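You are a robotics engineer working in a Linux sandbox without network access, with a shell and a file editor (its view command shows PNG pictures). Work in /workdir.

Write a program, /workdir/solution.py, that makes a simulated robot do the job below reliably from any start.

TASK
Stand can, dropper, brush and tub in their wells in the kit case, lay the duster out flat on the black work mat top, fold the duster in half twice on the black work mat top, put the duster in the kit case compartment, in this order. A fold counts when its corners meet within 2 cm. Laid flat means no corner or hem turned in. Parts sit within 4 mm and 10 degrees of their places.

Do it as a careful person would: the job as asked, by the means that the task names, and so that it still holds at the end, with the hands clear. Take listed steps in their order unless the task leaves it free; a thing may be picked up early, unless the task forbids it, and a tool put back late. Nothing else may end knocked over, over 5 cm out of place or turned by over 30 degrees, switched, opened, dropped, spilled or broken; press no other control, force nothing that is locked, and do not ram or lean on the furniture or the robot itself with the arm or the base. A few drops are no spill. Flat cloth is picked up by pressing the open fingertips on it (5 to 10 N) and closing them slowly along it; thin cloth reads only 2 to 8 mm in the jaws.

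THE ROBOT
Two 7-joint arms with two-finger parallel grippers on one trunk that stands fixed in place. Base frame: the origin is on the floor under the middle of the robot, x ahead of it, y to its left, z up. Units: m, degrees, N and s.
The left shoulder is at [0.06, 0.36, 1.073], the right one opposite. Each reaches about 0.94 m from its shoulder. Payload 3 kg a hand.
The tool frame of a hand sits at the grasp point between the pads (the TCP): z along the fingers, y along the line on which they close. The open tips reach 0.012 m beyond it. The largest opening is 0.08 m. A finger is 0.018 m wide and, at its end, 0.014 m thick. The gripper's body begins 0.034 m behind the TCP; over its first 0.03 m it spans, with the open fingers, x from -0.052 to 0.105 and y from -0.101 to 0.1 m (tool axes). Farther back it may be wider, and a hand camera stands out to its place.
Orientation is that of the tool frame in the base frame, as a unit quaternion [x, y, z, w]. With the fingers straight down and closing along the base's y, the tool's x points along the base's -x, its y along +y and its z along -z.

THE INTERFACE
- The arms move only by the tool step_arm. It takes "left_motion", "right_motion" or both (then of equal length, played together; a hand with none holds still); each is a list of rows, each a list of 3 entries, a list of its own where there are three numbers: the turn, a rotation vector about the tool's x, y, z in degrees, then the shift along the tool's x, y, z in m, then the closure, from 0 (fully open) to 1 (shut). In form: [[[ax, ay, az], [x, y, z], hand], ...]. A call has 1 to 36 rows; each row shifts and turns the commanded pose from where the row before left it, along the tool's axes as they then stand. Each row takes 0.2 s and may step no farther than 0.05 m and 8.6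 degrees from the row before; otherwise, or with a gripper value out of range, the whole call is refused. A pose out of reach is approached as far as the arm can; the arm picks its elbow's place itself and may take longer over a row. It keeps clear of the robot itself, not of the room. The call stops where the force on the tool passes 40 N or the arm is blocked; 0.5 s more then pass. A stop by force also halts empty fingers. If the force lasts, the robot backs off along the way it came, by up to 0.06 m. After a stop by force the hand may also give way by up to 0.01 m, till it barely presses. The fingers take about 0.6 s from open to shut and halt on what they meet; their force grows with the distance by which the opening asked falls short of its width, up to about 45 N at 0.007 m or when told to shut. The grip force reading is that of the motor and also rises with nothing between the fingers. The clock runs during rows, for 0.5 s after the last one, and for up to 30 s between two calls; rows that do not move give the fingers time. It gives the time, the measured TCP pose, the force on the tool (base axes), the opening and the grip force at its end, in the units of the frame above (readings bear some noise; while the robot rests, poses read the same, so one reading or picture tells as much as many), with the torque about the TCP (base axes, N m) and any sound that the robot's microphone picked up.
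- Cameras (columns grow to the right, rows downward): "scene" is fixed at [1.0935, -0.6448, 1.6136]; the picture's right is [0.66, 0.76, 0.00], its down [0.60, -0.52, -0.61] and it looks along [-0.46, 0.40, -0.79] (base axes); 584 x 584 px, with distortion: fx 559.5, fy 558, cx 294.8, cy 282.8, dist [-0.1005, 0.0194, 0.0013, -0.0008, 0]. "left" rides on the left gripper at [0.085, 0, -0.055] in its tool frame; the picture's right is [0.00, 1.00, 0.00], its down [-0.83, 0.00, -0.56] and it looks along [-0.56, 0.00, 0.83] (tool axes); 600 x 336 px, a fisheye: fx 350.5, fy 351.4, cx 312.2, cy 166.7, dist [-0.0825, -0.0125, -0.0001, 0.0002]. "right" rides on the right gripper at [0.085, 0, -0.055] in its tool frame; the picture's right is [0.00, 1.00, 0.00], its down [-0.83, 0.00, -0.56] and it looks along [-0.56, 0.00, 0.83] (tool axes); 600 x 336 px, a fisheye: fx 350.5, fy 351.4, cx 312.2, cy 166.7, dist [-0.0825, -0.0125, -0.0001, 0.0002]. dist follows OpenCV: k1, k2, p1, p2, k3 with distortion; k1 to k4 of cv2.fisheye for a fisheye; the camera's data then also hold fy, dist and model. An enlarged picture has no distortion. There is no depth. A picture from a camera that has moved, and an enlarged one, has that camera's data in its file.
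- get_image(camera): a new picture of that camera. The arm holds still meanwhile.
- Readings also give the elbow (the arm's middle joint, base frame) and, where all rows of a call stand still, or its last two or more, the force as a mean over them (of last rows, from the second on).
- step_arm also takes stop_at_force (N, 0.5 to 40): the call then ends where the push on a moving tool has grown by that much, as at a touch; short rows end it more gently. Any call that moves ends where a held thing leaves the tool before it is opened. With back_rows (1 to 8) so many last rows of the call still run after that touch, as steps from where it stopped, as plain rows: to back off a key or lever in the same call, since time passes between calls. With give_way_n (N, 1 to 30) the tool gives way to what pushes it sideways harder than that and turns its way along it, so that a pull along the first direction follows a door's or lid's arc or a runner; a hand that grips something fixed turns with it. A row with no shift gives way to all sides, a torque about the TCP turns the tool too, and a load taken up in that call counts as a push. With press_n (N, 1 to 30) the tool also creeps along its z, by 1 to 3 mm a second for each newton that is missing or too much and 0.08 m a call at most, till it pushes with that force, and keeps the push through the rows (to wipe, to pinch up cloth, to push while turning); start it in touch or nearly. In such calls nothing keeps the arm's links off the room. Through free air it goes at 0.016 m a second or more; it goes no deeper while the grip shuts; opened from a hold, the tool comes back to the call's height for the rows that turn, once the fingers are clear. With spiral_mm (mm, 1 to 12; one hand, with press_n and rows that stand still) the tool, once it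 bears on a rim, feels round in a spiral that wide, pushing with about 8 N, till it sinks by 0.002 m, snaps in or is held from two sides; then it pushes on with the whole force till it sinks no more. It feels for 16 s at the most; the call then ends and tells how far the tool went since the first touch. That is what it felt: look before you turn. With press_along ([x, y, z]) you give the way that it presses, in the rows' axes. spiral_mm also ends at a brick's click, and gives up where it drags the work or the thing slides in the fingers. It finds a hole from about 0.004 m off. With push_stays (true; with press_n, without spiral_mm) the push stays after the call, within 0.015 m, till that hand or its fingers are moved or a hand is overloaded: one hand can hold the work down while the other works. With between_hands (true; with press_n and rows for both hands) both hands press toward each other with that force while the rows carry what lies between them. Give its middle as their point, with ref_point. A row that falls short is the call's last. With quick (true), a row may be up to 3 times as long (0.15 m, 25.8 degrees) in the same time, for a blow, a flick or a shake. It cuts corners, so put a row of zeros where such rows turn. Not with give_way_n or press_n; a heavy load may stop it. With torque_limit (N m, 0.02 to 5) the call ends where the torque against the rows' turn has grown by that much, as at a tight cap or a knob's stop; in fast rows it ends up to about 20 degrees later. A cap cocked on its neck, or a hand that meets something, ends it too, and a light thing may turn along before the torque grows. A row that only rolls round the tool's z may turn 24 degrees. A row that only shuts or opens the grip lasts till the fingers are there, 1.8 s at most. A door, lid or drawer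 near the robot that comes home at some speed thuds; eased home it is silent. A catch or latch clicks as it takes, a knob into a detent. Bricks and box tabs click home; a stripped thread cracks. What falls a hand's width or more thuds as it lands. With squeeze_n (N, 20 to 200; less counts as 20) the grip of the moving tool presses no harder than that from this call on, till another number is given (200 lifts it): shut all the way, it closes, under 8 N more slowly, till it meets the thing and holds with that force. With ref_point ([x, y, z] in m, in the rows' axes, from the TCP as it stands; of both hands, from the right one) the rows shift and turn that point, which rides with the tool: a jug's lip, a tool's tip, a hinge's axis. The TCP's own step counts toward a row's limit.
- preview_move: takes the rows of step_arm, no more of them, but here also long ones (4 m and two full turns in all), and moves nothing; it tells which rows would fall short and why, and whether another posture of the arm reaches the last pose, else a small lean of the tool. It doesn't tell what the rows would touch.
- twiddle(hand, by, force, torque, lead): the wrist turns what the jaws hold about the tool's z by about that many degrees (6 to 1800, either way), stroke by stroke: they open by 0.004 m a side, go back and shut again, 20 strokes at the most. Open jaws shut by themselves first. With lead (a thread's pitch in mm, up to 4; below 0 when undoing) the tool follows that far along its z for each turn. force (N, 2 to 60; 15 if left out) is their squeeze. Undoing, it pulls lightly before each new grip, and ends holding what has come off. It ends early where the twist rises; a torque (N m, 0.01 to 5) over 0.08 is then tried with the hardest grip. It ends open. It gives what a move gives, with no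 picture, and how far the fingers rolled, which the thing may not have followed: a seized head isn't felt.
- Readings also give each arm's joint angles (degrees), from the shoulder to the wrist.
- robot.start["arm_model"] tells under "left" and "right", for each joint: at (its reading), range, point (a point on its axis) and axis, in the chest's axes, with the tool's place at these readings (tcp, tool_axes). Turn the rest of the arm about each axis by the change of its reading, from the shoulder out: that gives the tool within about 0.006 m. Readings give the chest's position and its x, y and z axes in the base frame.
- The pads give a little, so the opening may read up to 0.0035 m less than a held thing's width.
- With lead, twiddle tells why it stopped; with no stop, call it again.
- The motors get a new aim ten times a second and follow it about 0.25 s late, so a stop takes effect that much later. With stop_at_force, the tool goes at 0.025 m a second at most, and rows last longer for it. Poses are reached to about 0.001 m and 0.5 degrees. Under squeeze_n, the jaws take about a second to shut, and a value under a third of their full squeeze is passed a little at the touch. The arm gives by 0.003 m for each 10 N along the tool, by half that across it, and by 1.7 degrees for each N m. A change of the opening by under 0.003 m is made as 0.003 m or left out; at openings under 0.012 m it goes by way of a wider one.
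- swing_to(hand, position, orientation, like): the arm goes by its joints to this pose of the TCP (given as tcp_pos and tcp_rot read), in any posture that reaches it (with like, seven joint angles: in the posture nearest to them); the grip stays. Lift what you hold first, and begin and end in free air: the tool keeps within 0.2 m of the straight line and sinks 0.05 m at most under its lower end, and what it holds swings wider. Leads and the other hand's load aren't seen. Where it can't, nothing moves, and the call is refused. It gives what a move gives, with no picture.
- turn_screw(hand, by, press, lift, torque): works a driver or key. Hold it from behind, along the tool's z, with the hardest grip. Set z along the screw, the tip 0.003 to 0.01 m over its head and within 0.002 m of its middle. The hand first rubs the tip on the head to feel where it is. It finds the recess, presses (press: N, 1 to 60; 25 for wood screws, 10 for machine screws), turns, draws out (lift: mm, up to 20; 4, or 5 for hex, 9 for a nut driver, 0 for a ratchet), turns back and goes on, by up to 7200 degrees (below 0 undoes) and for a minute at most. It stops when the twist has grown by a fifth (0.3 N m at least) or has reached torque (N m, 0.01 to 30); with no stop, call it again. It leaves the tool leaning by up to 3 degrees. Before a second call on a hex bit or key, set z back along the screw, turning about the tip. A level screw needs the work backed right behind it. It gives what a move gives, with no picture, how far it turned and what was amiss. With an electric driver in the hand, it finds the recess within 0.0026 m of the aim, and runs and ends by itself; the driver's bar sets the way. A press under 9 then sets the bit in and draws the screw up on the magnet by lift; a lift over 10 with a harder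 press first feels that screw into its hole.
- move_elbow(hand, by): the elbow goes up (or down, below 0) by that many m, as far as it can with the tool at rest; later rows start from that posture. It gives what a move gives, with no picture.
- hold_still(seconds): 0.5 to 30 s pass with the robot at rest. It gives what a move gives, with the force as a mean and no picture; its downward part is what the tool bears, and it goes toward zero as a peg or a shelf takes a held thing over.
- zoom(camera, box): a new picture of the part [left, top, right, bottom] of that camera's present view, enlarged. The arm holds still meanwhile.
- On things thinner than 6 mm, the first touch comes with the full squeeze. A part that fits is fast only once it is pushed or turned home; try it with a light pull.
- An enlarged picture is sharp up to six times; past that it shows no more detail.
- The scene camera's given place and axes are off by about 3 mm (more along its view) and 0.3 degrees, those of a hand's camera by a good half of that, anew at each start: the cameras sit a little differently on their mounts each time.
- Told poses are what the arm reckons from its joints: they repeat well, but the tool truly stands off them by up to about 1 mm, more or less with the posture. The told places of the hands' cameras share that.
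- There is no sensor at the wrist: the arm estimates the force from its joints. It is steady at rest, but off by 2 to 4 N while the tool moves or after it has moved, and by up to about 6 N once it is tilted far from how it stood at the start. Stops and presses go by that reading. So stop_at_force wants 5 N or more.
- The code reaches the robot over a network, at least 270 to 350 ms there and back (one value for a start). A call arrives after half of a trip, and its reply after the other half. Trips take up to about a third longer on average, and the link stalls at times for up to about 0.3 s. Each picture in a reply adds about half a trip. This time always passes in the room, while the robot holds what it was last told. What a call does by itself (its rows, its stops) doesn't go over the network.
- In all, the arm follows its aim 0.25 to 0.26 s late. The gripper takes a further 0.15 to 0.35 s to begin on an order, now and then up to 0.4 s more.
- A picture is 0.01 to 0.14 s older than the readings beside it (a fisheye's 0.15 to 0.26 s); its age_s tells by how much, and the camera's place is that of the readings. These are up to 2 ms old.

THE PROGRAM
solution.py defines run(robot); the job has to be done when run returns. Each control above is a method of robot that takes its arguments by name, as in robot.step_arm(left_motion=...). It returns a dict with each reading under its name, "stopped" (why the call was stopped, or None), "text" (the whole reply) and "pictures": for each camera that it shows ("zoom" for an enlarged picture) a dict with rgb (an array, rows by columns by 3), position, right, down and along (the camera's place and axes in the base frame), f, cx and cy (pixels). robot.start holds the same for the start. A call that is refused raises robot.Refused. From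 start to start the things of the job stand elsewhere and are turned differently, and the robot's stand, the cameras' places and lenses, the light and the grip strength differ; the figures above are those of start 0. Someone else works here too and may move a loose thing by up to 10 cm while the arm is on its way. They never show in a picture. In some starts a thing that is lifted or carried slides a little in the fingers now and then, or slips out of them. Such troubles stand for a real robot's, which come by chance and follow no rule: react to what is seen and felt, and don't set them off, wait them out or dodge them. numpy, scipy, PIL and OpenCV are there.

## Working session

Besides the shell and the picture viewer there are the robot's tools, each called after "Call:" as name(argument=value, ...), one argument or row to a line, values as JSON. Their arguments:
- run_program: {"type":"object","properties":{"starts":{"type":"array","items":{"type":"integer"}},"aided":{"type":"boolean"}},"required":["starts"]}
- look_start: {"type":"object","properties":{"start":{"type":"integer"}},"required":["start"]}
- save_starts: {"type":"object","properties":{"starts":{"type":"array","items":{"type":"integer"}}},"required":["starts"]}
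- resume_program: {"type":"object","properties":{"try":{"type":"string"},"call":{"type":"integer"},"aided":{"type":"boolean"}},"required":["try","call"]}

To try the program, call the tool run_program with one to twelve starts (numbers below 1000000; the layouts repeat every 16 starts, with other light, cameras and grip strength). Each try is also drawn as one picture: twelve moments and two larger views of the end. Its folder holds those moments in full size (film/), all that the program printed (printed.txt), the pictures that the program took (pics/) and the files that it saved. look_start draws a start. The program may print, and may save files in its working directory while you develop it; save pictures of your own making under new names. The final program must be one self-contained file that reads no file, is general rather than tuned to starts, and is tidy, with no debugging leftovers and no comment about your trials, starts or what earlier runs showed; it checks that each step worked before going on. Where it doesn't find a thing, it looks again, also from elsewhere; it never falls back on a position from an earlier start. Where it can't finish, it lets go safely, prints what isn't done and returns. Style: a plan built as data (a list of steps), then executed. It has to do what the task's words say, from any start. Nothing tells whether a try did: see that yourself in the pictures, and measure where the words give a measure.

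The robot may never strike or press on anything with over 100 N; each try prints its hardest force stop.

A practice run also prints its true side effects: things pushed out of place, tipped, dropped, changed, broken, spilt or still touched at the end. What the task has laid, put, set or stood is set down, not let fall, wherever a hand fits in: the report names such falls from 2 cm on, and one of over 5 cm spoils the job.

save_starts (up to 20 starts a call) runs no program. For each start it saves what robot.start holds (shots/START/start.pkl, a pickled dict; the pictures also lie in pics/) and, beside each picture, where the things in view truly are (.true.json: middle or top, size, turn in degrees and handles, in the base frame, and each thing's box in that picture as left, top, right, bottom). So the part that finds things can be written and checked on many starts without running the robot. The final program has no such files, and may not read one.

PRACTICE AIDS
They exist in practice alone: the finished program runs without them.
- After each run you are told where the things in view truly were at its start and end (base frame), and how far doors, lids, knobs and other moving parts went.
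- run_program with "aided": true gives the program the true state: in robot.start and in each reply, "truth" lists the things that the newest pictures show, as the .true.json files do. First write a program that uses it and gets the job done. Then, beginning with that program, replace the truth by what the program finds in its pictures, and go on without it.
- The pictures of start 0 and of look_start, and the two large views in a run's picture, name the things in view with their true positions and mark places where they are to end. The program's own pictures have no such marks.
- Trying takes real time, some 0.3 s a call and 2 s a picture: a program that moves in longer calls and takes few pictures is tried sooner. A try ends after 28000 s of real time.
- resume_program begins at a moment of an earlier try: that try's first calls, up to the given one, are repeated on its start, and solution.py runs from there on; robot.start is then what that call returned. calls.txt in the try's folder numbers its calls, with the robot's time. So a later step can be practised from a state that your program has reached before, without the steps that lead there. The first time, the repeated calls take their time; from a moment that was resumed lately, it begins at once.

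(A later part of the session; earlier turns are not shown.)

```bash
cd /workdir && cat dev/x_all.py dev/build.sh dev/t.sh; ls dev; cat src/30_arms.py
```

```text
import json
def rec(**k): log('REC', json.dumps(k, default=lambda v: np.round(v, 5).tolist()))
def mm(v): return str((np.array(v)*1000).round().astype(int).tolist()).replace(' ', '')
def maxd(C): return round(max(np.linalg.norm(p-q) for p in C for q in C)*1000)
def by_place(C): return [int(np.argmax(C[:, :2] @ d)) for d in ((-1,1), (-1,-1), (1,-1), (1,1))]
STATE = dict(order=[0,1,2,3], notes=[], stage='')
def own():
    t = TRUTH.get('duster'); return None if t is None else np.array(t['own_corners'])[STATE['order']]
_judge = Duster.judge
def judge(self, aim, around=None):
    _judge(self, aim, around); o = self.outline; C = own()
    log('   JUDGE', aim, self.stage, round(o.share, 3), round(o.bluntest_corner()), TRUTH.get('duster'))
    if C is None: return
    if aim == FLAT: STATE['order'] = by_place(np.array(TRUTH['duster']['own_corners']))
    rec(stage=STATE['stage'], tag='done', aim=aim, got=self.stage, C=own(), Q=o.corners(), n=self.arms.robot.n)
    F = np.array([-heading(FOLD_HEADING), heading(FOLD_HEADING-90)]).T
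    if aim == STRIP: STATE['notes'].append(f"f1 {mm((C[3]-C[0])@F)}{mm((C[2]-C[1])@F)}")
    if aim == SQUARE: STATE['notes'].append(f"f2 {maxd(C)} {mm((C-C.mean(0))@F)}")
    if aim == STOWED: STATE['notes'].append(f"end {maxd(C)}")
Duster.judge = judge
_lift = Hands.lift
def lift(self, *rises):
    if STATE['stage'].startswith('fold') and PROBE and len(rises) > 1:
        _lift(self, rises[0]); rises = rises[1:]
        for c in SHOULDERS: self.arms.robot.get_image(camera=c)
        rec(stage=STATE['stage'], tag='lift', C=own(), **{h: self.arms.pose[h].at for h in SHOULDERS}, w=[self.arms.width(h) for h in SHOULDERS], n=self.arms.robot.n)
    _lift(self, *rises)
Hands.lift = lift
_pinch = Hands.pinch
def pinch(self, nips, *a, **k):
    try: _pinch(self, nips, *a, **k)
    finally:
        if STATE['stage'] in ('fold the duster again', 'put the duster in the compartment'): STATE['notes'].append('w' + '/'.join(f"{self.arms.width(h)*1e3:.1f}" for h in nips))
Hands.pinch = pinch
_bulges = Duster.bulges
def bulges(self, hand, toward):
    r = _bulges(self, hand, toward); C = own()
    if r: STATE['notes'].append(f"bulge {hand} {maxd(C) if C is not None else ''}")
    return r
Duster.bulges = bulges
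_plan = plan
def plan(bench):
    def wrap(step):
        def act():
            STATE['stage'] = step.name; log('=====', step.name, 'call', bench.arms.robot.n)
            try: step.act()
            except Exception as e:
                log('TROUBLE', traceback.format_exc() if not isinstance(e, Trouble) else e)
                raise Trouble(str(e).replace('; the commanded pose is now the measured one', '')[-70:]) if isinstance(e, Trouble) else e
        def recover():
            log('===== recover', step.name, 'call', bench.arms.robot.n); step.recover()
        return replace(step, act=act, recover=recover)
    return [wrap(s) for s in _plan(bench)]
_run = run
PROBE = False
def run(robot):
    try: _run(Spy(robot))
    except Exception as e:
        log(traceback.format_exc()); print('CRASH', repr(e)[:200])
    print(*STATE['notes'])
#!/bin/bash
# build.sh experiment.py
cd /workdir; cat src/[0-8]*.py dev/devtools.py "$@" > solution.py; python3 -m py_compile solution.py && rm -rf __pycache__
#!/bin/bash
cd /workdir; bash dev/res.sh "070_start1 070_start11 070_start15 082_start208 082_start212 082_start213 082_start216 082_start217 082_start218" dev/$1.py "V = $2"
base.py
build.sh
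devtools.py
g.sh
jp.py
lg.sh
lib.py
mock.py
mock2.py
mont.py
order.py
res.sh
s.sh
show.sh
sq.py
sq2.py
strip.py
t.sh
t_black.py
t_bulge.py
t_case.py
t_chk.py
t_col.py
t_dish.py
t_f1.py
t_f2.py
t_f3.py
t_f4.py
t_f5.py
t_f6.py
t_fall.py
t_find.py
t_hand.py
t_marg.py
t_out.py
t_plan.py
t_plan2.py
t_prof.py
t_q2.py
t_rec.py
t_rings.py
t_st.py
t_wells.py
tops.py
util.py
x_all.py
x_c1.py
x_c2.py
x_c3.py
x_c4.py
x_c5.py
x_c6.py
x_e1.py
x_e2.py
x_f10.py
x_f2.py
x_f3.py
x_f4.py
x_f5.py
x_f6.py
x_f7.py
x_f8.py
x_f9.py
x_g1.py
x_l1.py
x_m1.py
x_m2.py
x_p2.py
x_parts.py
x_pr.py
x_pv.py
x_q1.py
x_q2.py
x_r1.py
x_r2.py
x_res.py
x_s1.py
x_s2.py
x_s3.py
x_s4.py
x_strip.py
x_t1.py
x_w1.py
x_w2.py
xlib.py
zp.py


# ---------------------------------------------------------------- the arms

class Trouble(Exception):
    """A step did not go as planned."""


DOWN = Rotation.from_quat([0, 1, 0, 0])
FULL_OPENING = 0.08
SHOULDERS = {"left": np.array([0.06, 0.36, 1.073]), "right": np.array([0.06, -0.36, 1.073])}
LENS = np.array([0.085, 0.0, -0.055])       # a hand camera's place in the tool frame


@dataclass(frozen=True, eq=False)
class Pose:
    """A hand's pose. At yaw 0 the jaws close along y; `lean` tilts the fingers toward +x and +y (degrees)."""
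    at: np.ndarray
    yaw: float
    lean: tuple = (0.0, 0.0)
    opening: float = 0.0

    @property
    def turn(self):
        tilt = Rotation.from_rotvec(np.cross([*self.lean[:2], 0.0], UP), degrees=True)
        return tilt * Rotation.from_euler("z", self.yaw, degrees=True) * DOWN

    @property
    def pointing(self):
        return self.turn.apply(UP)

    def turned_to(self, turn):
        """This pose with another orientation, its yaw counted on from the present one."""
        pointing = turn.apply(UP)
        lean = unit(pointing[:2]) * np.degrees(np.arccos(np.clip(-pointing[2], -1, 1)))
        extra = (turn.inv() * replace(self, lean=lean).turn).as_rotvec(degrees=True)[2]
        return replace(self, yaw=self.yaw + extra, lean=lean)

    def tipped(self, old, new):
        """This pose turned the shortest way that takes one direction to another."""
        return self.turned_to(Rotation.align_vectors([new], [old])[0] * self.turn)

    def shifted(self, by):
        return replace(self, at=self.at + np.asarray(by, float))

    def raised_to(self, z):
        return replace(self, at=np.r_[self.at[:2], z])

    def opened(self, opening):
        return replace(self, opening=opening)

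    def toward(self, other, share):
        def mix(a, b):
            return np.add(a, share * np.subtract(b, a))
        return Pose(mix(self.at, other.at), mix(self.yaw, other.yaw), mix(self.lean[:2], other.lean[:2]),
                    mix(self.opening, other.opening))

    def degrees_to(self, other):
        return np.linalg.norm([other.yaw - self.yaw, *np.subtract(other.lean[:2], self.lean[:2])])


def looking_at(target, distance, yaw, lean=(0.0, 0.0), opening=FULL_OPENING):
    """The pose whose camera has a target at that distance, in the part of its picture free of the fingers."""
    pose = Pose(np.asarray(target, float), yaw, lean, opening)
    sight = np.array([-np.sin(np.radians(28)), 0.0, np.cos(np.radians(28))])
    return pose.shifted(-pose.turn.apply(LENS + distance * sight))


def reach_left(hand, pose):
    """How much farther the arm could stretch at a pose."""
    pointing = pose.pointing
    to_shoulder = SHOULDERS[hand] - (pose.at - 0.207 * pointing)
    along = to_shoulder @ pointing
    return 0.708 - np.hypot(along, np.linalg.norm(to_shoulder - along * pointing) - 0.088)


class Arms:
    """Moves the hands through poses and keeps their last readings."""

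    def __init__(self, robot):
        self.robot = robot
        self.pose = {hand: Pose(np.zeros(3), 0.0, opening=robot.start[hand + "_width"]) for hand in SHOULDERS}
        self.read(robot.start)

    def read(self, reply):
        self.reply = reply
        for hand, pose in self.pose.items():
            pose = pose.turned_to(Rotation.from_quat(reply[hand + "_tcp_rot"]))
            self.pose[hand] = replace(pose, at=np.array(reply[hand + "_tcp_pos"], float))

    def width(self, hand):
        return self.reply[hand + "_width"]

    def rows(self, hand, poses):
        rows = []
        for a, b in zip([self.pose[hand], *poses], poses):
            back = a.turn.inv()
            rows.append([(back * b.turn).as_rotvec(degrees=True).tolist(), back.apply(b.at - a.at).tolist(),
                         float(np.clip(1 - b.opening / FULL_OPENING, 0, 1))])
        return rows

    def between(self, ways, step, degrees):
        """Fill in poses so that no row is longer than `step` or turns more than `degrees`."""
        filled = {hand: [self.pose[hand]] for hand in ways}
        for goals in zip(*ways.values()):
            legs = [(poses[-1], goal) for poses, goal in zip(filled.values(), goals)]
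            count = int(max(max(np.linalg.norm(b.at - a.at) / step, a.degrees_to(b) / degrees) for a, b in legs)) + 1
            for poses, (a, b) in zip(filled.values(), legs):
                poses += [a.toward(b, (k + 1) / count) for k in range(count)]
        return {hand: poses[1:] for hand, poses in filled.items()}

    def play(self, ways, step=0.04, **options):
        """Lead each hand through its list of poses; tells why the motion was stopped, if it was."""
        filled = self.between(ways, step, 7.5)
        for first in range(0, len(next(iter(filled.values()))), 36):
            batch = {hand: poses[first:first + 36] for hand, poses in filled.items()}
            reply = self.robot.step_arm(**{hand + "_motion": self.rows(hand, poses) for hand, poses in batch.items()},
                                        **options)
            self.pose.update({hand: poses[-1] for hand, poses in batch.items()})
            self.read(reply)
            if reply["stopped"]:
                return reply["stopped"]
            for hand, poses in batch.items():
                if "press_n" not in options and np.linalg.norm(self.pose[hand].at - poses[-1].at) > 0.014:
                    return f"the {hand} arm fell short"
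        return None

    def move(self, ways, step=0.04, **options):
        """As `play`, where nothing should stop the hands."""
        stopped = self.play(ways, step, **options)
        if stopped:
            raise Trouble(stopped)

    def unwind(self, hand):
        """Bring an arm whose shoulder has wound up back to a plain posture. The hand must be high, in free air."""
        joints, pose = self.reply[hand + "_joint angles"], self.pose[hand]
        if max(abs(joints[0]), abs(joints[2])) > 55:
            with suppress(self.robot.Refused):
                self.read(self.robot.swing_to(hand=hand, position=pose.at.tolist(), orientation=pose.turn.as_quat().tolist(),
                                              like=[0, 0, 0, 120, 0, 60, float(pose.yaw)]))

    def can_follow(self, hand, poses):
        rows = self.rows(hand, self.between({hand: poses}, 1.0, 45)[hand])
        return not any("fall short" in key for key in self.robot.preview_move(**{hand + "_motion": rows}))


class Eyes:
    """Takes pictures, with each camera's seat as far as it is known."""

    def __init__(self, robot, arms):
        self.robot, self.arms = robot, arms
        self.first = robot.start["pictures"]
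        self.first_pose = dict(arms.pose)
        self.mount = {camera: None for camera in self.first}

    def look(self, camera):
        return View(self.robot.get_image(camera=camera)["pictures"][camera], self.mount[camera])

    def lens(self, camera):
        """The camera as it stands now, without a new picture."""
        picture = dict(self.first[camera])
        if camera in SHOULDERS:
            then, now = self.first_pose[camera], self.arms.pose[camera]
            turn = now.turn * then.turn.inv()
            picture.update({axis: turn.apply(picture[axis]) for axis in ("right", "down", "along")},
                           position=now.at + turn.apply(picture["position"] - then.at))
        return View(picture)

    def zoom(self, camera, target, radius):
        """An enlarged picture of what lies within a radius of a target."""
        lens = self.lens(camera)
        size = np.array(lens.rgb.shape[1::-1])
        half = min(lens.focal[0] * radius / np.linalg.norm(target - lens.origin), size.min() / 2)
        middle = np.clip(lens.project(target), half, size - half)
        box = [int(v) for v in (*(middle - half), *(middle + half))]
        return View(self.robot.zoom(camera=camera, box=box)["pictures"]["zoom"], self.mount[camera])


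# ---------------------------------------------------------------- keeping clear

def hand_boxes(opening):
    """The hand, with the space between its jaws, as boxes (low corner, high corner) in the tool frame."""
    boxes = [((-.022, -.102, -.060), (.022, .102, -.034)), ((-.032, -.102, -.126), (.032, .102, -.060)),
             ((-.052, -.022, -.110), (0.0, .022, -.050)), ((.073, -.016, -.090), (.114, .016, -.046)),
             ((.030, -.012, -.110), (.090, .012, -.070)), ((-.050, -.050, -.250), (.050, .050, -.110))]
    for back, front, thickness in ((-.005, .012, .016), (-.020, -.005, .021), (-.034, -.020, .026)):
        outer = opening / 2 + thickness
        boxes.append(((-.0105, -outer, back), (.0105, outer, front)))
    return np.array(boxes)


def clearance(pose, points):
    """The gap between the hand and the nearest of the points, or the table."""
    boxes, turn = hand_boxes(pose.opening), pose.turn.as_matrix()
    middles, halves = boxes.mean(1), (boxes[:, 1] - boxes[:, 0]) / 2
    gap = pose.at[2] + (middles @ turn[2] - halves @ np.abs(turn[2])).min() - MAT_Z
    local = (points[np.linalg.norm(points - pose.at, axis=1) < 0.2] - pose.at) @ turn
    outside = np.abs(local[:, None] - middles) - halves
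    return (np.linalg.norm(np.maximum(outside, 0), axis=-1) + np.minimum(outside.max(-1), 0)).min(initial=gap)


def part_skin(part, foot, axis=UP):
    """Points all over a part."""
    across = unit(np.cross(axis, [0.3, 0.5, 0.8]))
    spokes = Rotation.from_rotvec(np.outer(np.arange(0, 360, 30), axis), degrees=True).apply(across)
    heights = np.linspace(0, part.height, 11)[:, None, None]
    return np.r_[(foot + heights * axis + part.radius_at(heights) * spokes).reshape(-1, 3), [foot + part.height * axis]]


def case_skin(case):
    """Points all over the rim of the case and its block of wells."""
    cells = grid(CASE_OUTLINE[0], np.add(CASE_OUTLINE[1], 0.003), 0.00645, 0).reshape(-1, 3)[:, :2]
    rim, block = cells[~within(cells, CASE_OUTLINE, 0.005)], cells[within(cells, CASE_BLOCK)][::2]
    return np.r_[case.to_base(*rim.T, CASE_RIM_Z), case.to_base(*block.T, CASE_BLOCK_Z)]
```

```bash
cd /workdir && ls runs | tail -30; ls runs/082_start210; cat runs/082_start210/log.txt | cut -c1-200 | head -80; nproc
```

```text
076_start1
077_start1
078_start1
079_start15
080_start100
080_start101
080_start102
080_start103
080_start105
080_start106
080_start107
080_start108
080_start111
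080_start96
080_start97
080_start99
081_start1
082_start208
082_start209
082_start210
082_start211
082_start212
082_start213
082_start214
082_start215
082_start216
082_start217
082_start218
082_start221
083_start1
calls.txt
film
film.png
log.txt
pics
printed.txt
solution.py
===== find the mat and the case call 0
    find_case Frame(origin=array([ 0.797, -0.518]), yaw=0.0)
    find_mat Frame(origin=array([ 0.73, -0.15]), yaw=0.0)
#1 t=4.2 real=5 l9   | l [0.4502,0.4794,1.0504] F[0.9,-2.3,-1.3] w0.08 g0.0 J[17,-27,-32,145,-17,59,-48]
#2 t=7.7 real=9 r13   | r [0.7311,-0.5635,0.95] F[-0.8,0.6,0.4] w0.08 g0.1 J[-7,27,-11,106,21,30,-123]
#3 zoom camera=right,box=[147, 0, 474, 326]
    find_case Frame(origin=array([ 0.797, -0.518]), yaw=0.0)
#4 t=12.3 real=16 r13   | r [0.7414,-0.5187,0.9792] F[-1.2,0.2,-1.9] w0.08 g0.1 J[12,35,-31,87,20,63,-24]
#5 zoom camera=right,box=[184, 0, 442, 257]
#6 t=14.3 real=20 r3   | r [0.7433,-0.5182,0.8998] F[-0.9,0.3,0.7] w0.08 g0.0 J[9,35,-25,103,31,33,-34]
#7 zoom camera=right,box=[144, 0, 480, 336]
#8 t=18.6 real=25 r14   | r [0.7376,-0.4804,0.9334] F[-1.2,-0.2,0.2] w0.08 g0.1 J[28,34,-41,108,46,33,49]
#9 zoom camera=right,box=[164, 0, 461, 296]
    fit_wells [ 0.7989 -0.516 ] -0.06 0.99
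mount [-0.000879, -0.000132, -8.5e-05, -0.000804, 0.001448, -0.000511]
#10 t=23.6 real=32 r13   | r [0.5702,-0.1517,1.146] F[-0.5,0.7,0.1] w0.08 g0.1 J[61,-3,-38,110,-2,72,24]
#11 zoom camera=right,box=[152, 0, 476, 323]
    find_mat Frame(origin=array([ 0.73 , -0.146]), yaw=0.0)
===== stand the can in its well call 11
#12 t=27.8 real=37 r13   | r [0.749,-0.1792,1.0551] F[-0.4,1.2,1.3] w0.08 g0.1 J[49,43,-48,72,19,80,95]
#13 zoom camera=right,box=[69, 0, 376, 306]
#14 zoom camera=right,box=[248, 0, 554, 306]
#15 t=35.5 real=48 r25   | r [0.7502,-0.5313,1.0553] F[1.1,2.1,0.5] w0.08 g0.0 J[-4,35,-19,72,22,80,-115]
#16 zoom camera=right,box=[67, 0, 375, 307]
#17 zoom camera=right,box=[247, 0, 554, 306]
#18 preview_move r8
#19 t=43.0 real=59 r14   | r [0.8864,-0.3859,0.8801] F[-1.1,-0.1,0.5] w0.0539 g0.1 J[15,56,-22,74,46,28,-40]
#20 get_image camera=right
#21 zoom camera=right,box=[152, 0, 470, 317]
    fit_part can [ 0.9113 -0.381   0.7398] [ 0.2 -0.1] 0.91 
    fit_part can [ 0.9112 -0.381   0.7397] [ 0.4 -0.1] 0.9 
#22 t=45.4 real=65 r1   | r [0.8924,-0.3856,0.8695] F[-1.8,0.5,0.9] w0.0539 g0.2 J[14,58,-22,71,46,28,-40]
#23 t=48.1 real=67 r9,stop_at_force=7   | r [0.9117,-0.3813,0.8317] F[-1.2,0.2,1.7] w0.0539 g0.0 J[12,67,-21,61,44,29,-37]
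#24 t=49.9 real=70 r1   | r [0.9123,-0.3802,0.8336] F[-1.0,-0.2,-0.1] w0.0368 g21.9 J[12,66,-21,61,45,29,-37]
#25 zoom camera=right,box=[143, 0, 479, 336]
    fit_part can [ 0.9119 -0.3794  0.7417] [-0.  -0.4] 0.96 
#26 t=53.3 real=76 r9   | r [0.7986,-0.4444,0.8988] F[-1.5,0.1,-0.6] w0.0368 g21.6 J[12,39,-19,98,52,22,-56]
#27 zoom camera=right,box=[144, 0, 480, 336]
    fit_part can [ 0.7975 -0.4447  0.8071] [0.3 0.2] 0.96 
    fit_part can [ 0.7975 -0.4446  0.807 ] [0.3 0.2] 0.97 
    fit_part can [ 0.7955 -0.4449  0.7961] [2.1 0.5] 0.72 
    fit_part can [ 0.7974 -0.4447  0.8073] [0.2 0.2] 0.96 
#28 get_image camera=right
    fit_wells [ 0.7984 -0.5164] -0.08 0.43
#29 t=55.7 real=81 r1   | r [0.7998,-0.4453,0.8835] F[-1.3,-0.3,-0.4] w0.0368 g22.0 J[10,41,-16,98,55,20,-59]
#30 t=57.0 real=83 r2   | r [0.7986,-0.4451,0.8702] F[-1.0,0.0,-0.4] w0.0368 g22.1 J[9,42,-15,98,56,18,-60]
#31 t=59.5 real=86 r8,stop_at_force=7   | r [0.799,-0.4446,0.8535] F[-2.1,-0.2,0.7] w0.0368 g22.2 J[8,44,-14,97,57,17,-62]
#32 t=62.3 real=91 r8,stop_at_force=7 STOP row 8 (right hand): touch  | r [0.7992,-0.4449,0.8368] F[-0.6,-0.2,1.9] w0.0368 g22.2 J[6,46,-12,96,58,16,-63]
#33 t=63.8 real=93 r1   | r [0.7987,-0.4441,0.8369] F[-0.9,0.3,2.1] w0.0467 g0.1 J[6,45,-12,96,58,16,-63]
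#34 t=65.5 real=95 r4   | r [0.7735,-0.4505,0.8811] F[-0.8,-0.2,0.4] w0.0467 g0.1 J[8,37,-14,104,57,17,-63]
#35 t=67.3 real=97 r5   | r [0.7109,-0.5164,0.9663] F[0.4,0.6,-0.5] w0.0798 g0.1 J[18,25,-35,109,29,38,-33]
#36 zoom camera=right,box=[155, 0, 467, 311]
    fills_well can True
    fills_well dropper False
    fills_well brush False
    fills_well tub False
    fit_wells [ 0.799  -0.5156] -0.15 1.0
    fit_part can [ 0.7994 -0.4423  0.7433] [ 0.3 -0.5] 0.95 
    sits_at can True
===== stand the dropper in its well call 36
#37 preview_move r8
#38 t=71.9 real=104 r7   | r [0.5332,-0.3622,0.8805] F[-0.8,0.4,1.7] w0.038 g0.1 J[30,10,-20,142,112,3,-111]
#39 get_image camera=right
#40 zoom camera=right,box=[222, 18, 402, 198]
    fit_part dropper [ 0.5844 -0.3532  0.7399] [ 0.  -0.1] 0.93 
    fit_part dropper [ 0.5844 -0.3531  0.7398] [ 0.2 -0.1] 0.93 
#41 t=74.5 real=110 r2   | r [0.5465,-0.3598,0.8565] F[-1.4,0.2,0.9] w0.038 g0.0 J[34,16,-25,138,117,6,-114]
#42 t=78.6 real=113 r16,stop_at_force=7   | r [0.5844,-0.3525,0.7898] F[-2.0,-0.6,1.1] w0.038 g0.1 J[34,32,-26,128,125,13,-118]
#43 t=80.2 real=115 r1   | r [0.5842,-0.3527,0.79] F[-1.5,-0.4,0.1] w0.02 g22.2 J[34,32,-26,128,126,13,-119]
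#44 zoom camera=right,box=[163, 38, 460, 336]
    fit_part dropper [ 0.5832 -0.3527  0.7408] [0.2 0.2] 0.9 
#45 t=85.5 real=125 r19   | r [0.7992,-0.4893,0.8532] F[-0.2,-0.4,2.4] w0.02 g22.2 J[1,55,-25,73,57,66,-114]
#46 zoom camera=right,box=[162, 35, 462, 336]
    fit_part dropper [ 0.7983 -0.4899  0.8041] [-0.5 -0.4] 0.92 
    fit_part dropper [ 0.7984 -0.4911  0.7986] [-1.1  1.5] 0.62 
    fit_part dropper [ 0.7997 -0.489   0.7924] [-2.7 -0.2] 0.72 
    fit_part dropper [ 0.7972 -0.4933  0.8059] [0.5 2. ] 0.82 
#47 get_image camera=right
    fit_wells [ 0.7991 -0.5159] -0.3 0.47
#48 t=87.8 real=131 r1   | r [0.7996,-0.4891,0.8402] F[-1.4,0.5,1.4] w0.02 g21.4 J[0,56,-24,73,57,65,-114]
2
```

```bash
cd /workdir && grep -n "=====" -A1 runs/082_start210/log.txt | cut -c1-100; awk '/===== fold the duster again/,0' runs/082_start210/log.txt | cut -c1-330; cat dev/devtools.py
```

```text
1:===== find the mat and the case call 0
2-    find_case Frame(origin=array([ 0.797, -0.518]), yaw=0.0)
--
19:===== stand the can in its well call 11
20-#12 t=27.8 real=37 r13   | r [0.749,-0.1792,1.0551] F[-0.4,1.2,1.3] w0.08 g0.1 J[49,43,-48,72,19,
--
60:===== stand the dropper in its well call 36
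61-#37 preview_move r8
--
97:===== stand the brush in its well call 55
98-#56 preview_move r7
--
136:===== stand the tub in its well call 74
137-#75 preview_move r7
--
176:===== open the duster out on the mat call 93
177-#94 t=169.1 real=247 l19,r19   | l [0.52,0.4831,1.0399] F[-0.6,-2.2,0.1] w0.0389 g0.0 J[30,-14,-
--
192:===== lay the duster flat call 107
193-#108 t=219.1 real=366 l16,r16   | l [0.6845,-0.0082,0.779] F[-0.2,0.4,0.9] w0.0403 g0.1 J[21,55,
--
213:===== fold the duster once call 125
214-#126 t=273.6 real=470 l18,r18   | l [0.7183,-0.0128,0.7802] F[0.6,0.0,-1.3] w0.0409 g0.1 J[21,61
--
225:===== fold the duster again call 135
226-#136 t=312.3 real=544 l27,r27   | l [0.6347,-0.1207,0.7837] F[0.6,-1.6,-0.6] w0.0609 g0.1 J[35,5
--
239:===== put the duster in the compartment call 147
240-#148 t=350.9 real=658 r11   | r [0.6629,-0.2523,0.7814] F[-0.9,0.3,0.9] w0.0244 g0.1 J[3,36,6,11
===== fold the duster again call 135
#136 t=312.3 real=544 l27,r27   | l [0.6347,-0.1207,0.7837] F[0.6,-1.6,-0.6] w0.0609 g0.1 J[35,52,4,91,-38,17,52] | r [0.7445,-0.154,0.7814] F[0.6,1.2,0.8] w0.0597 g0.1 J[12,56,5,74,1,57,-147]
#137 t=315.0 real=548 l4,r4,stop_at_force=7   | l [0.6356,-0.1197,0.761] F[0.1,-2.0,-1.4] w0.0589 g0.1 J[36,55,3,89,-38,16,53] | r [0.7443,-0.1536,0.7601] F[-0.9,0.1,2.4] w0.0597 g0.0 J[12,58,5,73,1,56,-147]
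#138 t=325.7 real=585 l18,r18,press_n=7,press_along=[0.28920594679124645, -0.0011957642828428565, 0.9572661544671673]   | l [0.6375,-0.1214,0.7569] F[0.1,-1.2,8.7] w0.0038 g22.0 J[36,56,2,88,-38,16,53] | r [0.7459,-0.1539,0.7584] F[-0.8,-0.2,6.8] w0.0075 g8.0 J[12,59,5,73,1,55,-147]
#139 t=329.4 real=599 r8   | r [0.7447,-0.1531,0.7601] F[-0.6,1.2,1.2] w0.0041 g21.4 J[12,58,5,73,1,56,-147]
#140 t=331.4 real=610 l6,r6   | l [0.6377,-0.1206,0.8922] F[1.2,-0.9,1.0] w0.0038 g21.7 J[32,40,9,95,-32,25,46] | r [0.7469,-0.1539,0.8951] F[-2.6,1.1,-0.4] w0.0041 g22.1 J[9,53,9,62,3,81,-147]
#141 t=333.1 real=617 l4,r4   | l [0.7083,-0.0497,0.8946] F[4.5,-1.8,-0.4] w0.0038 g21.7 J[34,42,0,89,-43,32,39] | r [0.8111,-0.1009,0.8959] F[-3.8,1.5,0.2] w0.0041 g22.1 J[6,62,15,51,14,69,-143]
#142 t=337.0 real=633 l15,r15   | l [0.6188,-0.2099,0.7647] F[4.2,-0.9,0.1] w0.0038 g22.0 J[50,65,-1,66,-43,40,52] | r [0.7225,-0.2611,0.7645] F[-2.9,3.7,4.8] w0.0043 g21.6 J[-10,51,16,92,20,46,-166]
#143 get_image camera=left
#144 get_image camera=right
#145 t=341.2 real=646 l11,r11   | l [0.6005,-0.2399,0.8632] F[0.7,0.1,-0.2] w0.04 g0.0 J[52,56,1,67,-40,48,48] | r [0.705,-0.2923,0.8624] F[0.2,1.1,-0.9] w0.0394 g0.1 J[-13,37,16,100,22,53,-166]
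#146 t=347.2 real=652 l26,r26   | l [0.5191,0.2495,1.0401] F[1.4,-2.4,1.2] w0.04 g0.1 J[12,-11,1,136,0,55,-77] | r [0.539,-0.1475,1.1287] F[0.9,0.1,-0.6] w0.0394 g0.0 J[10,-7,14,118,2,68,23]
#147 zoom camera=right,box=[178, 17, 447, 286]
   JUDGE 4 4 0.259 120 None
===== put the duster in the compartment call 147
#148 t=350.9 real=658 r11   | r [0.6629,-0.2523,0.7814] F[-0.9,0.3,0.9] w0.0244 g0.1 J[3,36,6,115,8,24,29]
#149 t=352.7 real=660 r4,stop_at_force=7   | r [0.6625,-0.2543,0.7595] F[0.0,0.8,1.7] w0.0244 g0.1 J[4,39,6,114,7,22,29]
#150 t=355.6 real=670 r10,press_n=7,press_along=[-0.0007045382672361579, -0.13555956750957687, 0.9907689474758716]   | r [0.6693,-0.2437,0.7563] F[-1.8,-1.7,6.6] w0.0064 g4.8 J[5,41,6,113,7,22,30]
#151 t=359.2 real=681 r8   | r [0.6691,-0.2438,0.7575] F[0.0,-0.8,2.2] w0.0041 g18.7 J[5,40,6,113,7,22,30]
#152 t=367.3 real=711 r36   | r [0.6786,-0.5533,0.7705] F[-0.5,1.9,0.2] w0.0038 g17.9 J[-24,44,6,102,-1,36,-18]
#153 t=369.4 real=720 r2   | r [0.6791,-0.5708,0.765] F[-0.2,1.9,2.3] w0.0041 g17.8 J[-22,44,3,102,-4,34,-17]
#154 t=374.0 real=732 r11   | r [0.6803,-0.5697,0.8653] F[0.2,0.7,0.2] w0.022 g0.2 J[-22,33,4,104,-3,43,-17]
#155 t=377.0 real=735 l10,r10   | l [0.52,0.2495,1.0393] F[2.4,-1.2,1.4] w0.04 g0.0 J[12,-11,1,136,0,55,-76] | r [0.4892,-0.5154,1.1282] F[-0.1,0.1,-0.2] w0.0403 g0.1 J[-24,-18,3,130,1,68,-21]
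#156 zoom camera=right,box=[176, 16, 446, 286]
   JUDGE 5 5 0.263 115 None
#157 t=380.6 real=739 r6   | r [0.712,-0.5163,0.9648] F[-1.2,1.0,-0.3] w0.08 g0.0 J[-22,22,8,110,1,34,-15]
#158 zoom camera=right,box=[156, 0, 469, 312]
    fills_well can True
    fills_well dropper True
    fills_well brush True
    fills_well tub True
    fit_part can [ 0.8001 -0.4421  0.7428] [ 0.2 -0.6] 0.95 
    sits_at can True
    fit_part dropper [ 0.8002 -0.4896  0.7426] [-0.2 -0.3] 0.95 
    sits_at dropper True
    fit_part brush [ 0.7999 -0.531   0.7425] [ 0.2 -0. ] 0.88 
    sits_at brush True
    fit_part tub [ 0.7987 -0.5863  0.7439] [0.  0.9] 0.96 
    sits_at tub True
#159 t=382.8 real=743 l1   | l [0.5202,0.2497,1.0393] F[2.1,-2.0,-0.6] w0.0499 g0.2 J[12,-11,1,136,0,55,-76]
#160 t=385.6 real=745 l6   | l [0.4508,0.4796,1.0509] F[1.1,0.2,-2.0] w0.08 g0.1 J[-6,-23,-11,146,-5,58,-58]
#161 t=387.4 real=746 r1   | r [0.7113,-0.5162,0.9642] F[-0.8,1.5,1.7] w0.08 g0.1 J[-22,22,8,110,1,34,-15]
#162 t=389.3 real=748 r5   | r [0.4999,-0.4506,1.0203] F[-0.3,1.1,0.0] w0.08 g0.2 J[-20,-14,9,142,2,52,-13]


# ======== dev only
import time, traceback, pickle
_LOG = open('log.txt', 'w')
np.set_printoptions(precision=4, suppress=True, linewidth=200)
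def log(*a):
    print(*[round(x, 4) if isinstance(x, float) else x for x in a], file=_LOG, flush=True)
TRUTH = {}
_NAMES = {'can': 'spray can', 'dropper': 'oil dropper', 'brush': 'dusting brush', 'tub': 'swab tub'}
class Spy:
    def __init__(s, robot):
        s._r = robot; s.start = dict(robot.start); s.Refused = robot.Refused; s.n = 0; s.t0 = time.time()
        if not s.start.get('pictures') or len(s.start['pictures']) < 3:
            s.start['pictures'] = {}
            for c in ('scene', 'left', 'right'):
                r = robot.get_image(camera=c); s._t(r); s.start['pictures'][c] = r['pictures'][c]
        s._t(robot.start)
    def _t(s, r):
        for t in r.get('truth', []) or []: TRUTH[t['name']] = t
    def __getattr__(s, name):
        f = getattr(s._r, name)
        def g(**kw):
            r = f(**kw); s.n += 1; s._t(r)
            o = ','.join(f"{k[0]}{len(v)}" if k.endswith('motion') else f'{k}={v}' for k, v in kw.items())
            if name == 'step_arm':
                log(f"#{s.n} t={r['clock']} real={time.time()-s.t0:.0f}", o, 'STOP ' + str(r['stopped']).replace('the force on the tool changed by as much as was asked; the commanded pose now lies on the row\'s line, as far along as the tool got', 'touch').replace('stopped in ', '') if r['stopped'] else '', r.get('sound', ''),
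                    *[f"| {h[0]} {r[h+'_tcp_pos']} F{r[h+'_wrist_force']} w{r[h+'_width']} g{r[h+'_gripper_force']} J{[round(j) for j in r[h+'_joint angles']]}".replace(', ', ',') for h in ('left', 'right') if h + '_motion' in kw])
                extra = {k: v for k, v in r.items() if k not in s._r.start and k not in ('truth', 'pictures', 'arm_model') and 'joints allow' not in k and 'stopped in' not in k and 'mean force' not in k}
                if extra: log('    extra', extra)
            else:
                log(f"#{s.n}", name, o, *[v for k, v in r.items() if 'fall short' in k])
            return r
        return g
def _wrap(name, show):
    f = globals()[name]
    def g(*a, **k):
        r = f(*a, **k)
        try: log('   ', name, *show(r, *a, **k))
        except Exception as e: log('   ', name, 'logfail', e)
        return r
    globals()[name] = g
def _vs(part, foot, axis):
    t = TRUTH.get(_NAMES[part.name])
    return '' if t is None else f"err {((foot + axis * part.height / 2 - t['centre']) * 1e3).round(1)} tilt {t.get('tilt')}"
_wrap('fit_part', lambda r, v, p, *a, **k: (p.name, r[0], np.degrees(r[1][:2]).round(1), round(r[2], 2), _vs(p, r[0], r[1])))
_wrap('find_fallen_part', lambda r, v, p, *a, **k: (p.name, len(v), *((*r, _vs(p, *r)) if r else ())))
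_wrap('fills_well', lambda r, v, p, *a, **k: (p.name, r))
_wrap('sits_at', lambda r, v, p, *a, **k: (p.name, r))
_wrap('follow_case', lambda r, *a, **k: (r,))
_wrap('fit_wells', lambda r, *a, **k: (r[0].origin, round(r[0].yaw, 2), round(r[2], 2)))
_wrap('find_case', lambda r, *a, **k: (r,))
_wrap('find_mat', lambda r, *a, **k: (r,))
_fw = fit_wells
def fit_wells(*a, **k):
    r = _fw(*a, **k)
    if len(a[0]) > 1: log('mount', list(map(float, r[1].round(6))))
    return r
```

View /workdir/runs/082_start210/film.png

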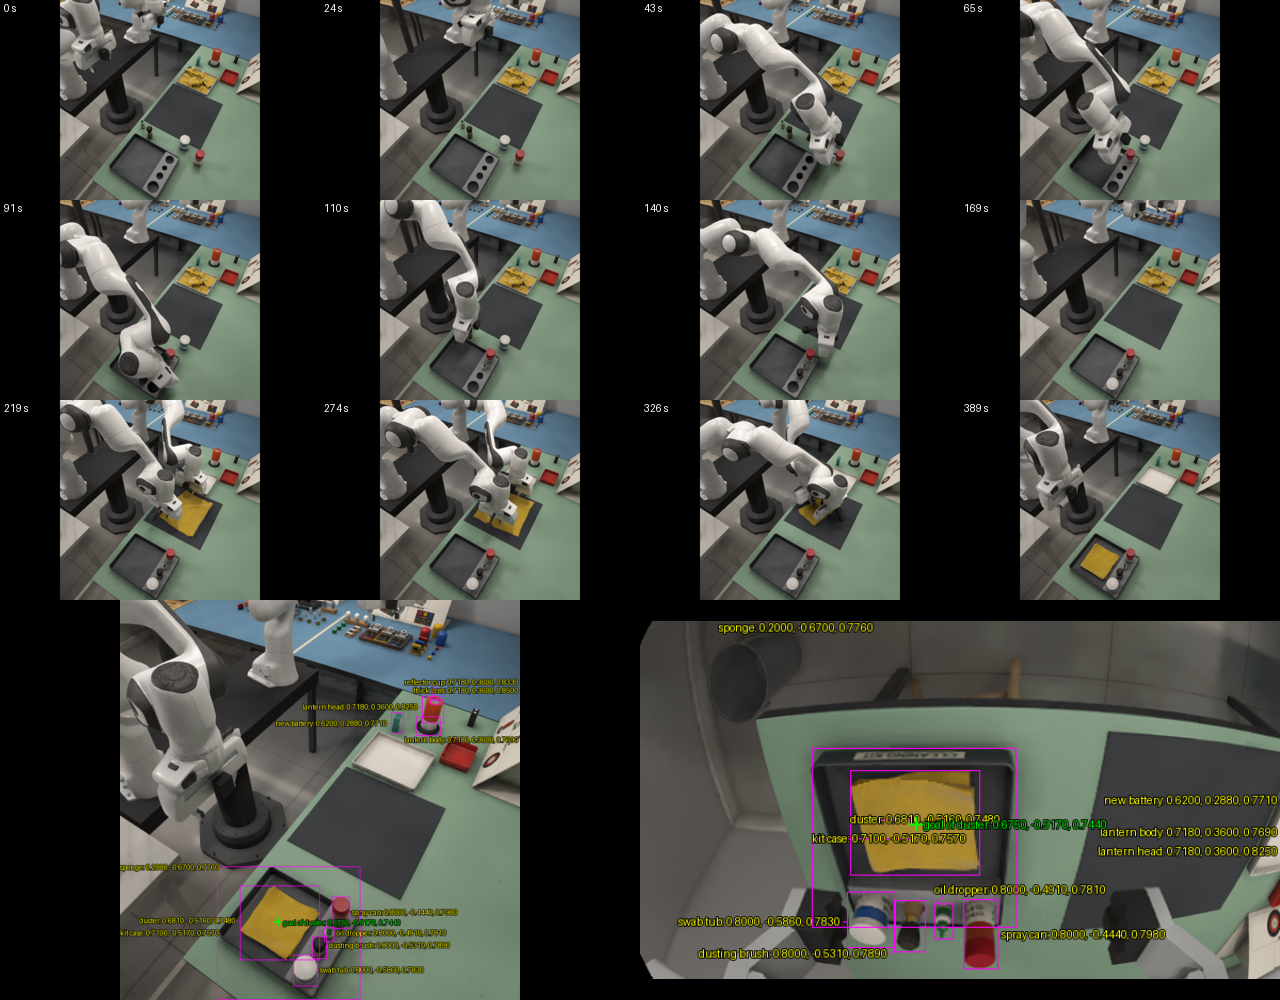

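```bash
cd /workdir && cat dev/t_f6.py; python3 dev/t_f6.py '080_*'; python3 dev/t_f6.py '07[0-2]_*' | head -60
```

```text
"""corner offsets (across: + toward the open edge; along: + trailing) of strip, square and stowed square, relative to their mean"""
import sys,json,numpy as np,glob
def frame(r):
    C=np.array(r['C'])[:,:2]; Q=np.array(r['Q'])[:,:2]; m=C.mean(0); Q=np.roll(Q,-np.linalg.norm(Q-m,axis=1).argmin(),0)
    v=Q[1]-Q[2]+Q[0]-Q[3]; v/=np.linalg.norm(v); return (C-m)@np.array([[v[1],-v[0]],v]).T*1e3
def md(X): return max(np.linalg.norm(p-q) for p in X for q in X)
f=lambda X:' '.join(f"{v:3.0f}" for v in X)
S=[];E=[]
for run in sys.argv[1:]:
  for d in sorted(glob.glob(f'/workdir/runs/{run}')):
    L=open(d+'/log.txt').read().splitlines(); R=[json.loads(l[4:]) for l in L if l.startswith('REC')]
    s=[r for r in R if r.get('aim')==3 and r['got']==3]; q=[r for r in R if r.get('aim')==4 and r['got']==4]; e=[r for r in R if r.get('aim')==5]
    if not (s and q): continue
    C=np.array(s[-1]['C']); h=np.radians(160); F=np.array([[-np.cos(h),-np.sin(h),0],[np.cos(h-np.pi/2),np.sin(h-np.pi/2),0]]).T*1e3
    a=frame(q[0]); t=f"{d.split('/')[-1]:12} f1 {f((C[3]-C[0])@F)} {f((C[2]-C[1])@F)} | {f(a[:,0])} / {f(a[:,1])} ={md(a):3.0f}"; S.append(a)
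    if e: b=frame(e[-1]); t+=f" | {f(b[:,0])} / {f(b[:,1])} ={md(b):3.0f}"; E.append(b)
    print(t, *[w for w in open(d+'/printed.txt').read().split() if w[0]=='w' and w[1:2].isdigit()])
for X in (S,E):
    if X: X=np.median(X,0); print('median', f(X[:,0]), '/', f(X[:,1]))
080_start100 f1   4  -1   2   2 |   3  -9   1   5 /   3   1  -7   2 = 14 |   1  -8   1   7 /   7   6  -4  -8 = 21 w3.2/4.4 w2.0
080_start101 f1   7   1   1   0 |  -2  -7   2   6 /   5   1  -7   2 = 13 |  -3  -8   1  11 /   9   4  -6  -7 = 22 w3.4/4.0 w2.1
080_start103 f1 -21  16   3  15 |   7   4   8 -18 /   5   4 -26  18 = 51 |   5   7   4 -16 /   4   1 -21  16 = 42 w3.8/3.8 w3.0
080_start106 f1 -23  12 -14  13 |  13  11   5 -30 /   1   2 -22  19 = 54 |   9   9   3 -21 /   0   4 -17  12 = 38 w3.5/2.6 w4.3
080_start107 f1 -23  14   2  13 |  -9  17  18 -26 /   4   7 -15   4 = 48 | -12  13  15 -16 /   8  12 -12  -8 = 35 w3.8/3.2 w2.4
080_start108 f1 -23  15   4  15 |  13   5  -2 -16 /  -6   6 -12  12 = 34 |  12   2  -4 -11 / -10  11  -7   6 = 28 w3.2/2.9 w4.2
080_start111 f1 -23  16   5  16 |   5  15  -5 -15 /   9   1 -34  24 = 59 |   0   6   2  -8 /   9   5 -20   7 = 29 w3.1/4.0 w3.1 w2.8 w7.4 w7.4
080_start99  f1 -14  11   2  12 |   6   1   1  -7 /   4   5 -14   5 = 21 |   5  -1  -1  -2 /   7   8 -10  -5 = 18 w2.9/2.5 w2.2
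median   6   4   1 -16 /   4   3 -14   9
median   3   4   1  -9 /   7   5 -11   1
070_start1   f1   6   1   2  -0 |  -4  -2  -1   6 /   5   0  -7   2 = 13 |  -6  -2   0   7 /  10   2  -6  -6 = 21 w59.2/58.6 w4.7/3.8 w2.0 w2.2
070_start11  f1   4   6   4   6 |  -1  -9   2   8 /   4   5 -10   1 = 18 |  -2  -9   2   9 /   7   7  -8  -6 = 22 w3.5/4.1 w2.3 w2.0
070_start14  f1   6   2   2   1 |  -0  -7   2   5 /   3   2  -7   3 = 12 |  -0  -6  -0   7 /   3  -2  -5   3 = 14 w3.8/4.5 w4.0
070_start15  f1   6   0   2  -0 |  -4  -5   3   6 /   5   0  -6   0 = 13 |  -7  -9  -1  16 /  11   5   2 -19 = 38 w60.8/58.5 w3.4/4.0 w3.2
070_start4   f1   7   1   1   3 |  -2  -6   1   7 /   6   1  -6  -1 = 14 |  -2  -6   0   8 /   6  -1  -5   0 = 13 w3.8/4.1 w4.3
070_start5   f1   9   1   3   1 |  -3  -6   3   6 /   4   1  -7   2 = 12 |  -5  -5   2   7 /   4  -2  -4   1 = 12 w3.7/4.1 w4.9
070_start6   f1   7   1   2   1 |  -2  -4   1   5 /   2  -0  -7   5 = 12 |  -2  -4  -0   6 /   3  -2  -3   3 = 12 w3.3/3.9 w3.9
070_start7   f1   6   2   2   2 |  -8  -1   3   6 /  14  -6 -10   2 = 26 |  -6  -3   0   8 /  12  -2  -2  -8 = 24 w3.8/4.0 w6.6
070_start8   f1   7   2   2   2 |  -0  -6   2   5 /   2   1  -7   4 = 11 |  -0  -6   0   6 /   3  -1  -4   2 = 12 w3.5/4.3 w3.5
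median  -2  -6   2   6 /   4   1  -7   2
median  -2  -6   0   7 /   6  -1  -4   0
```

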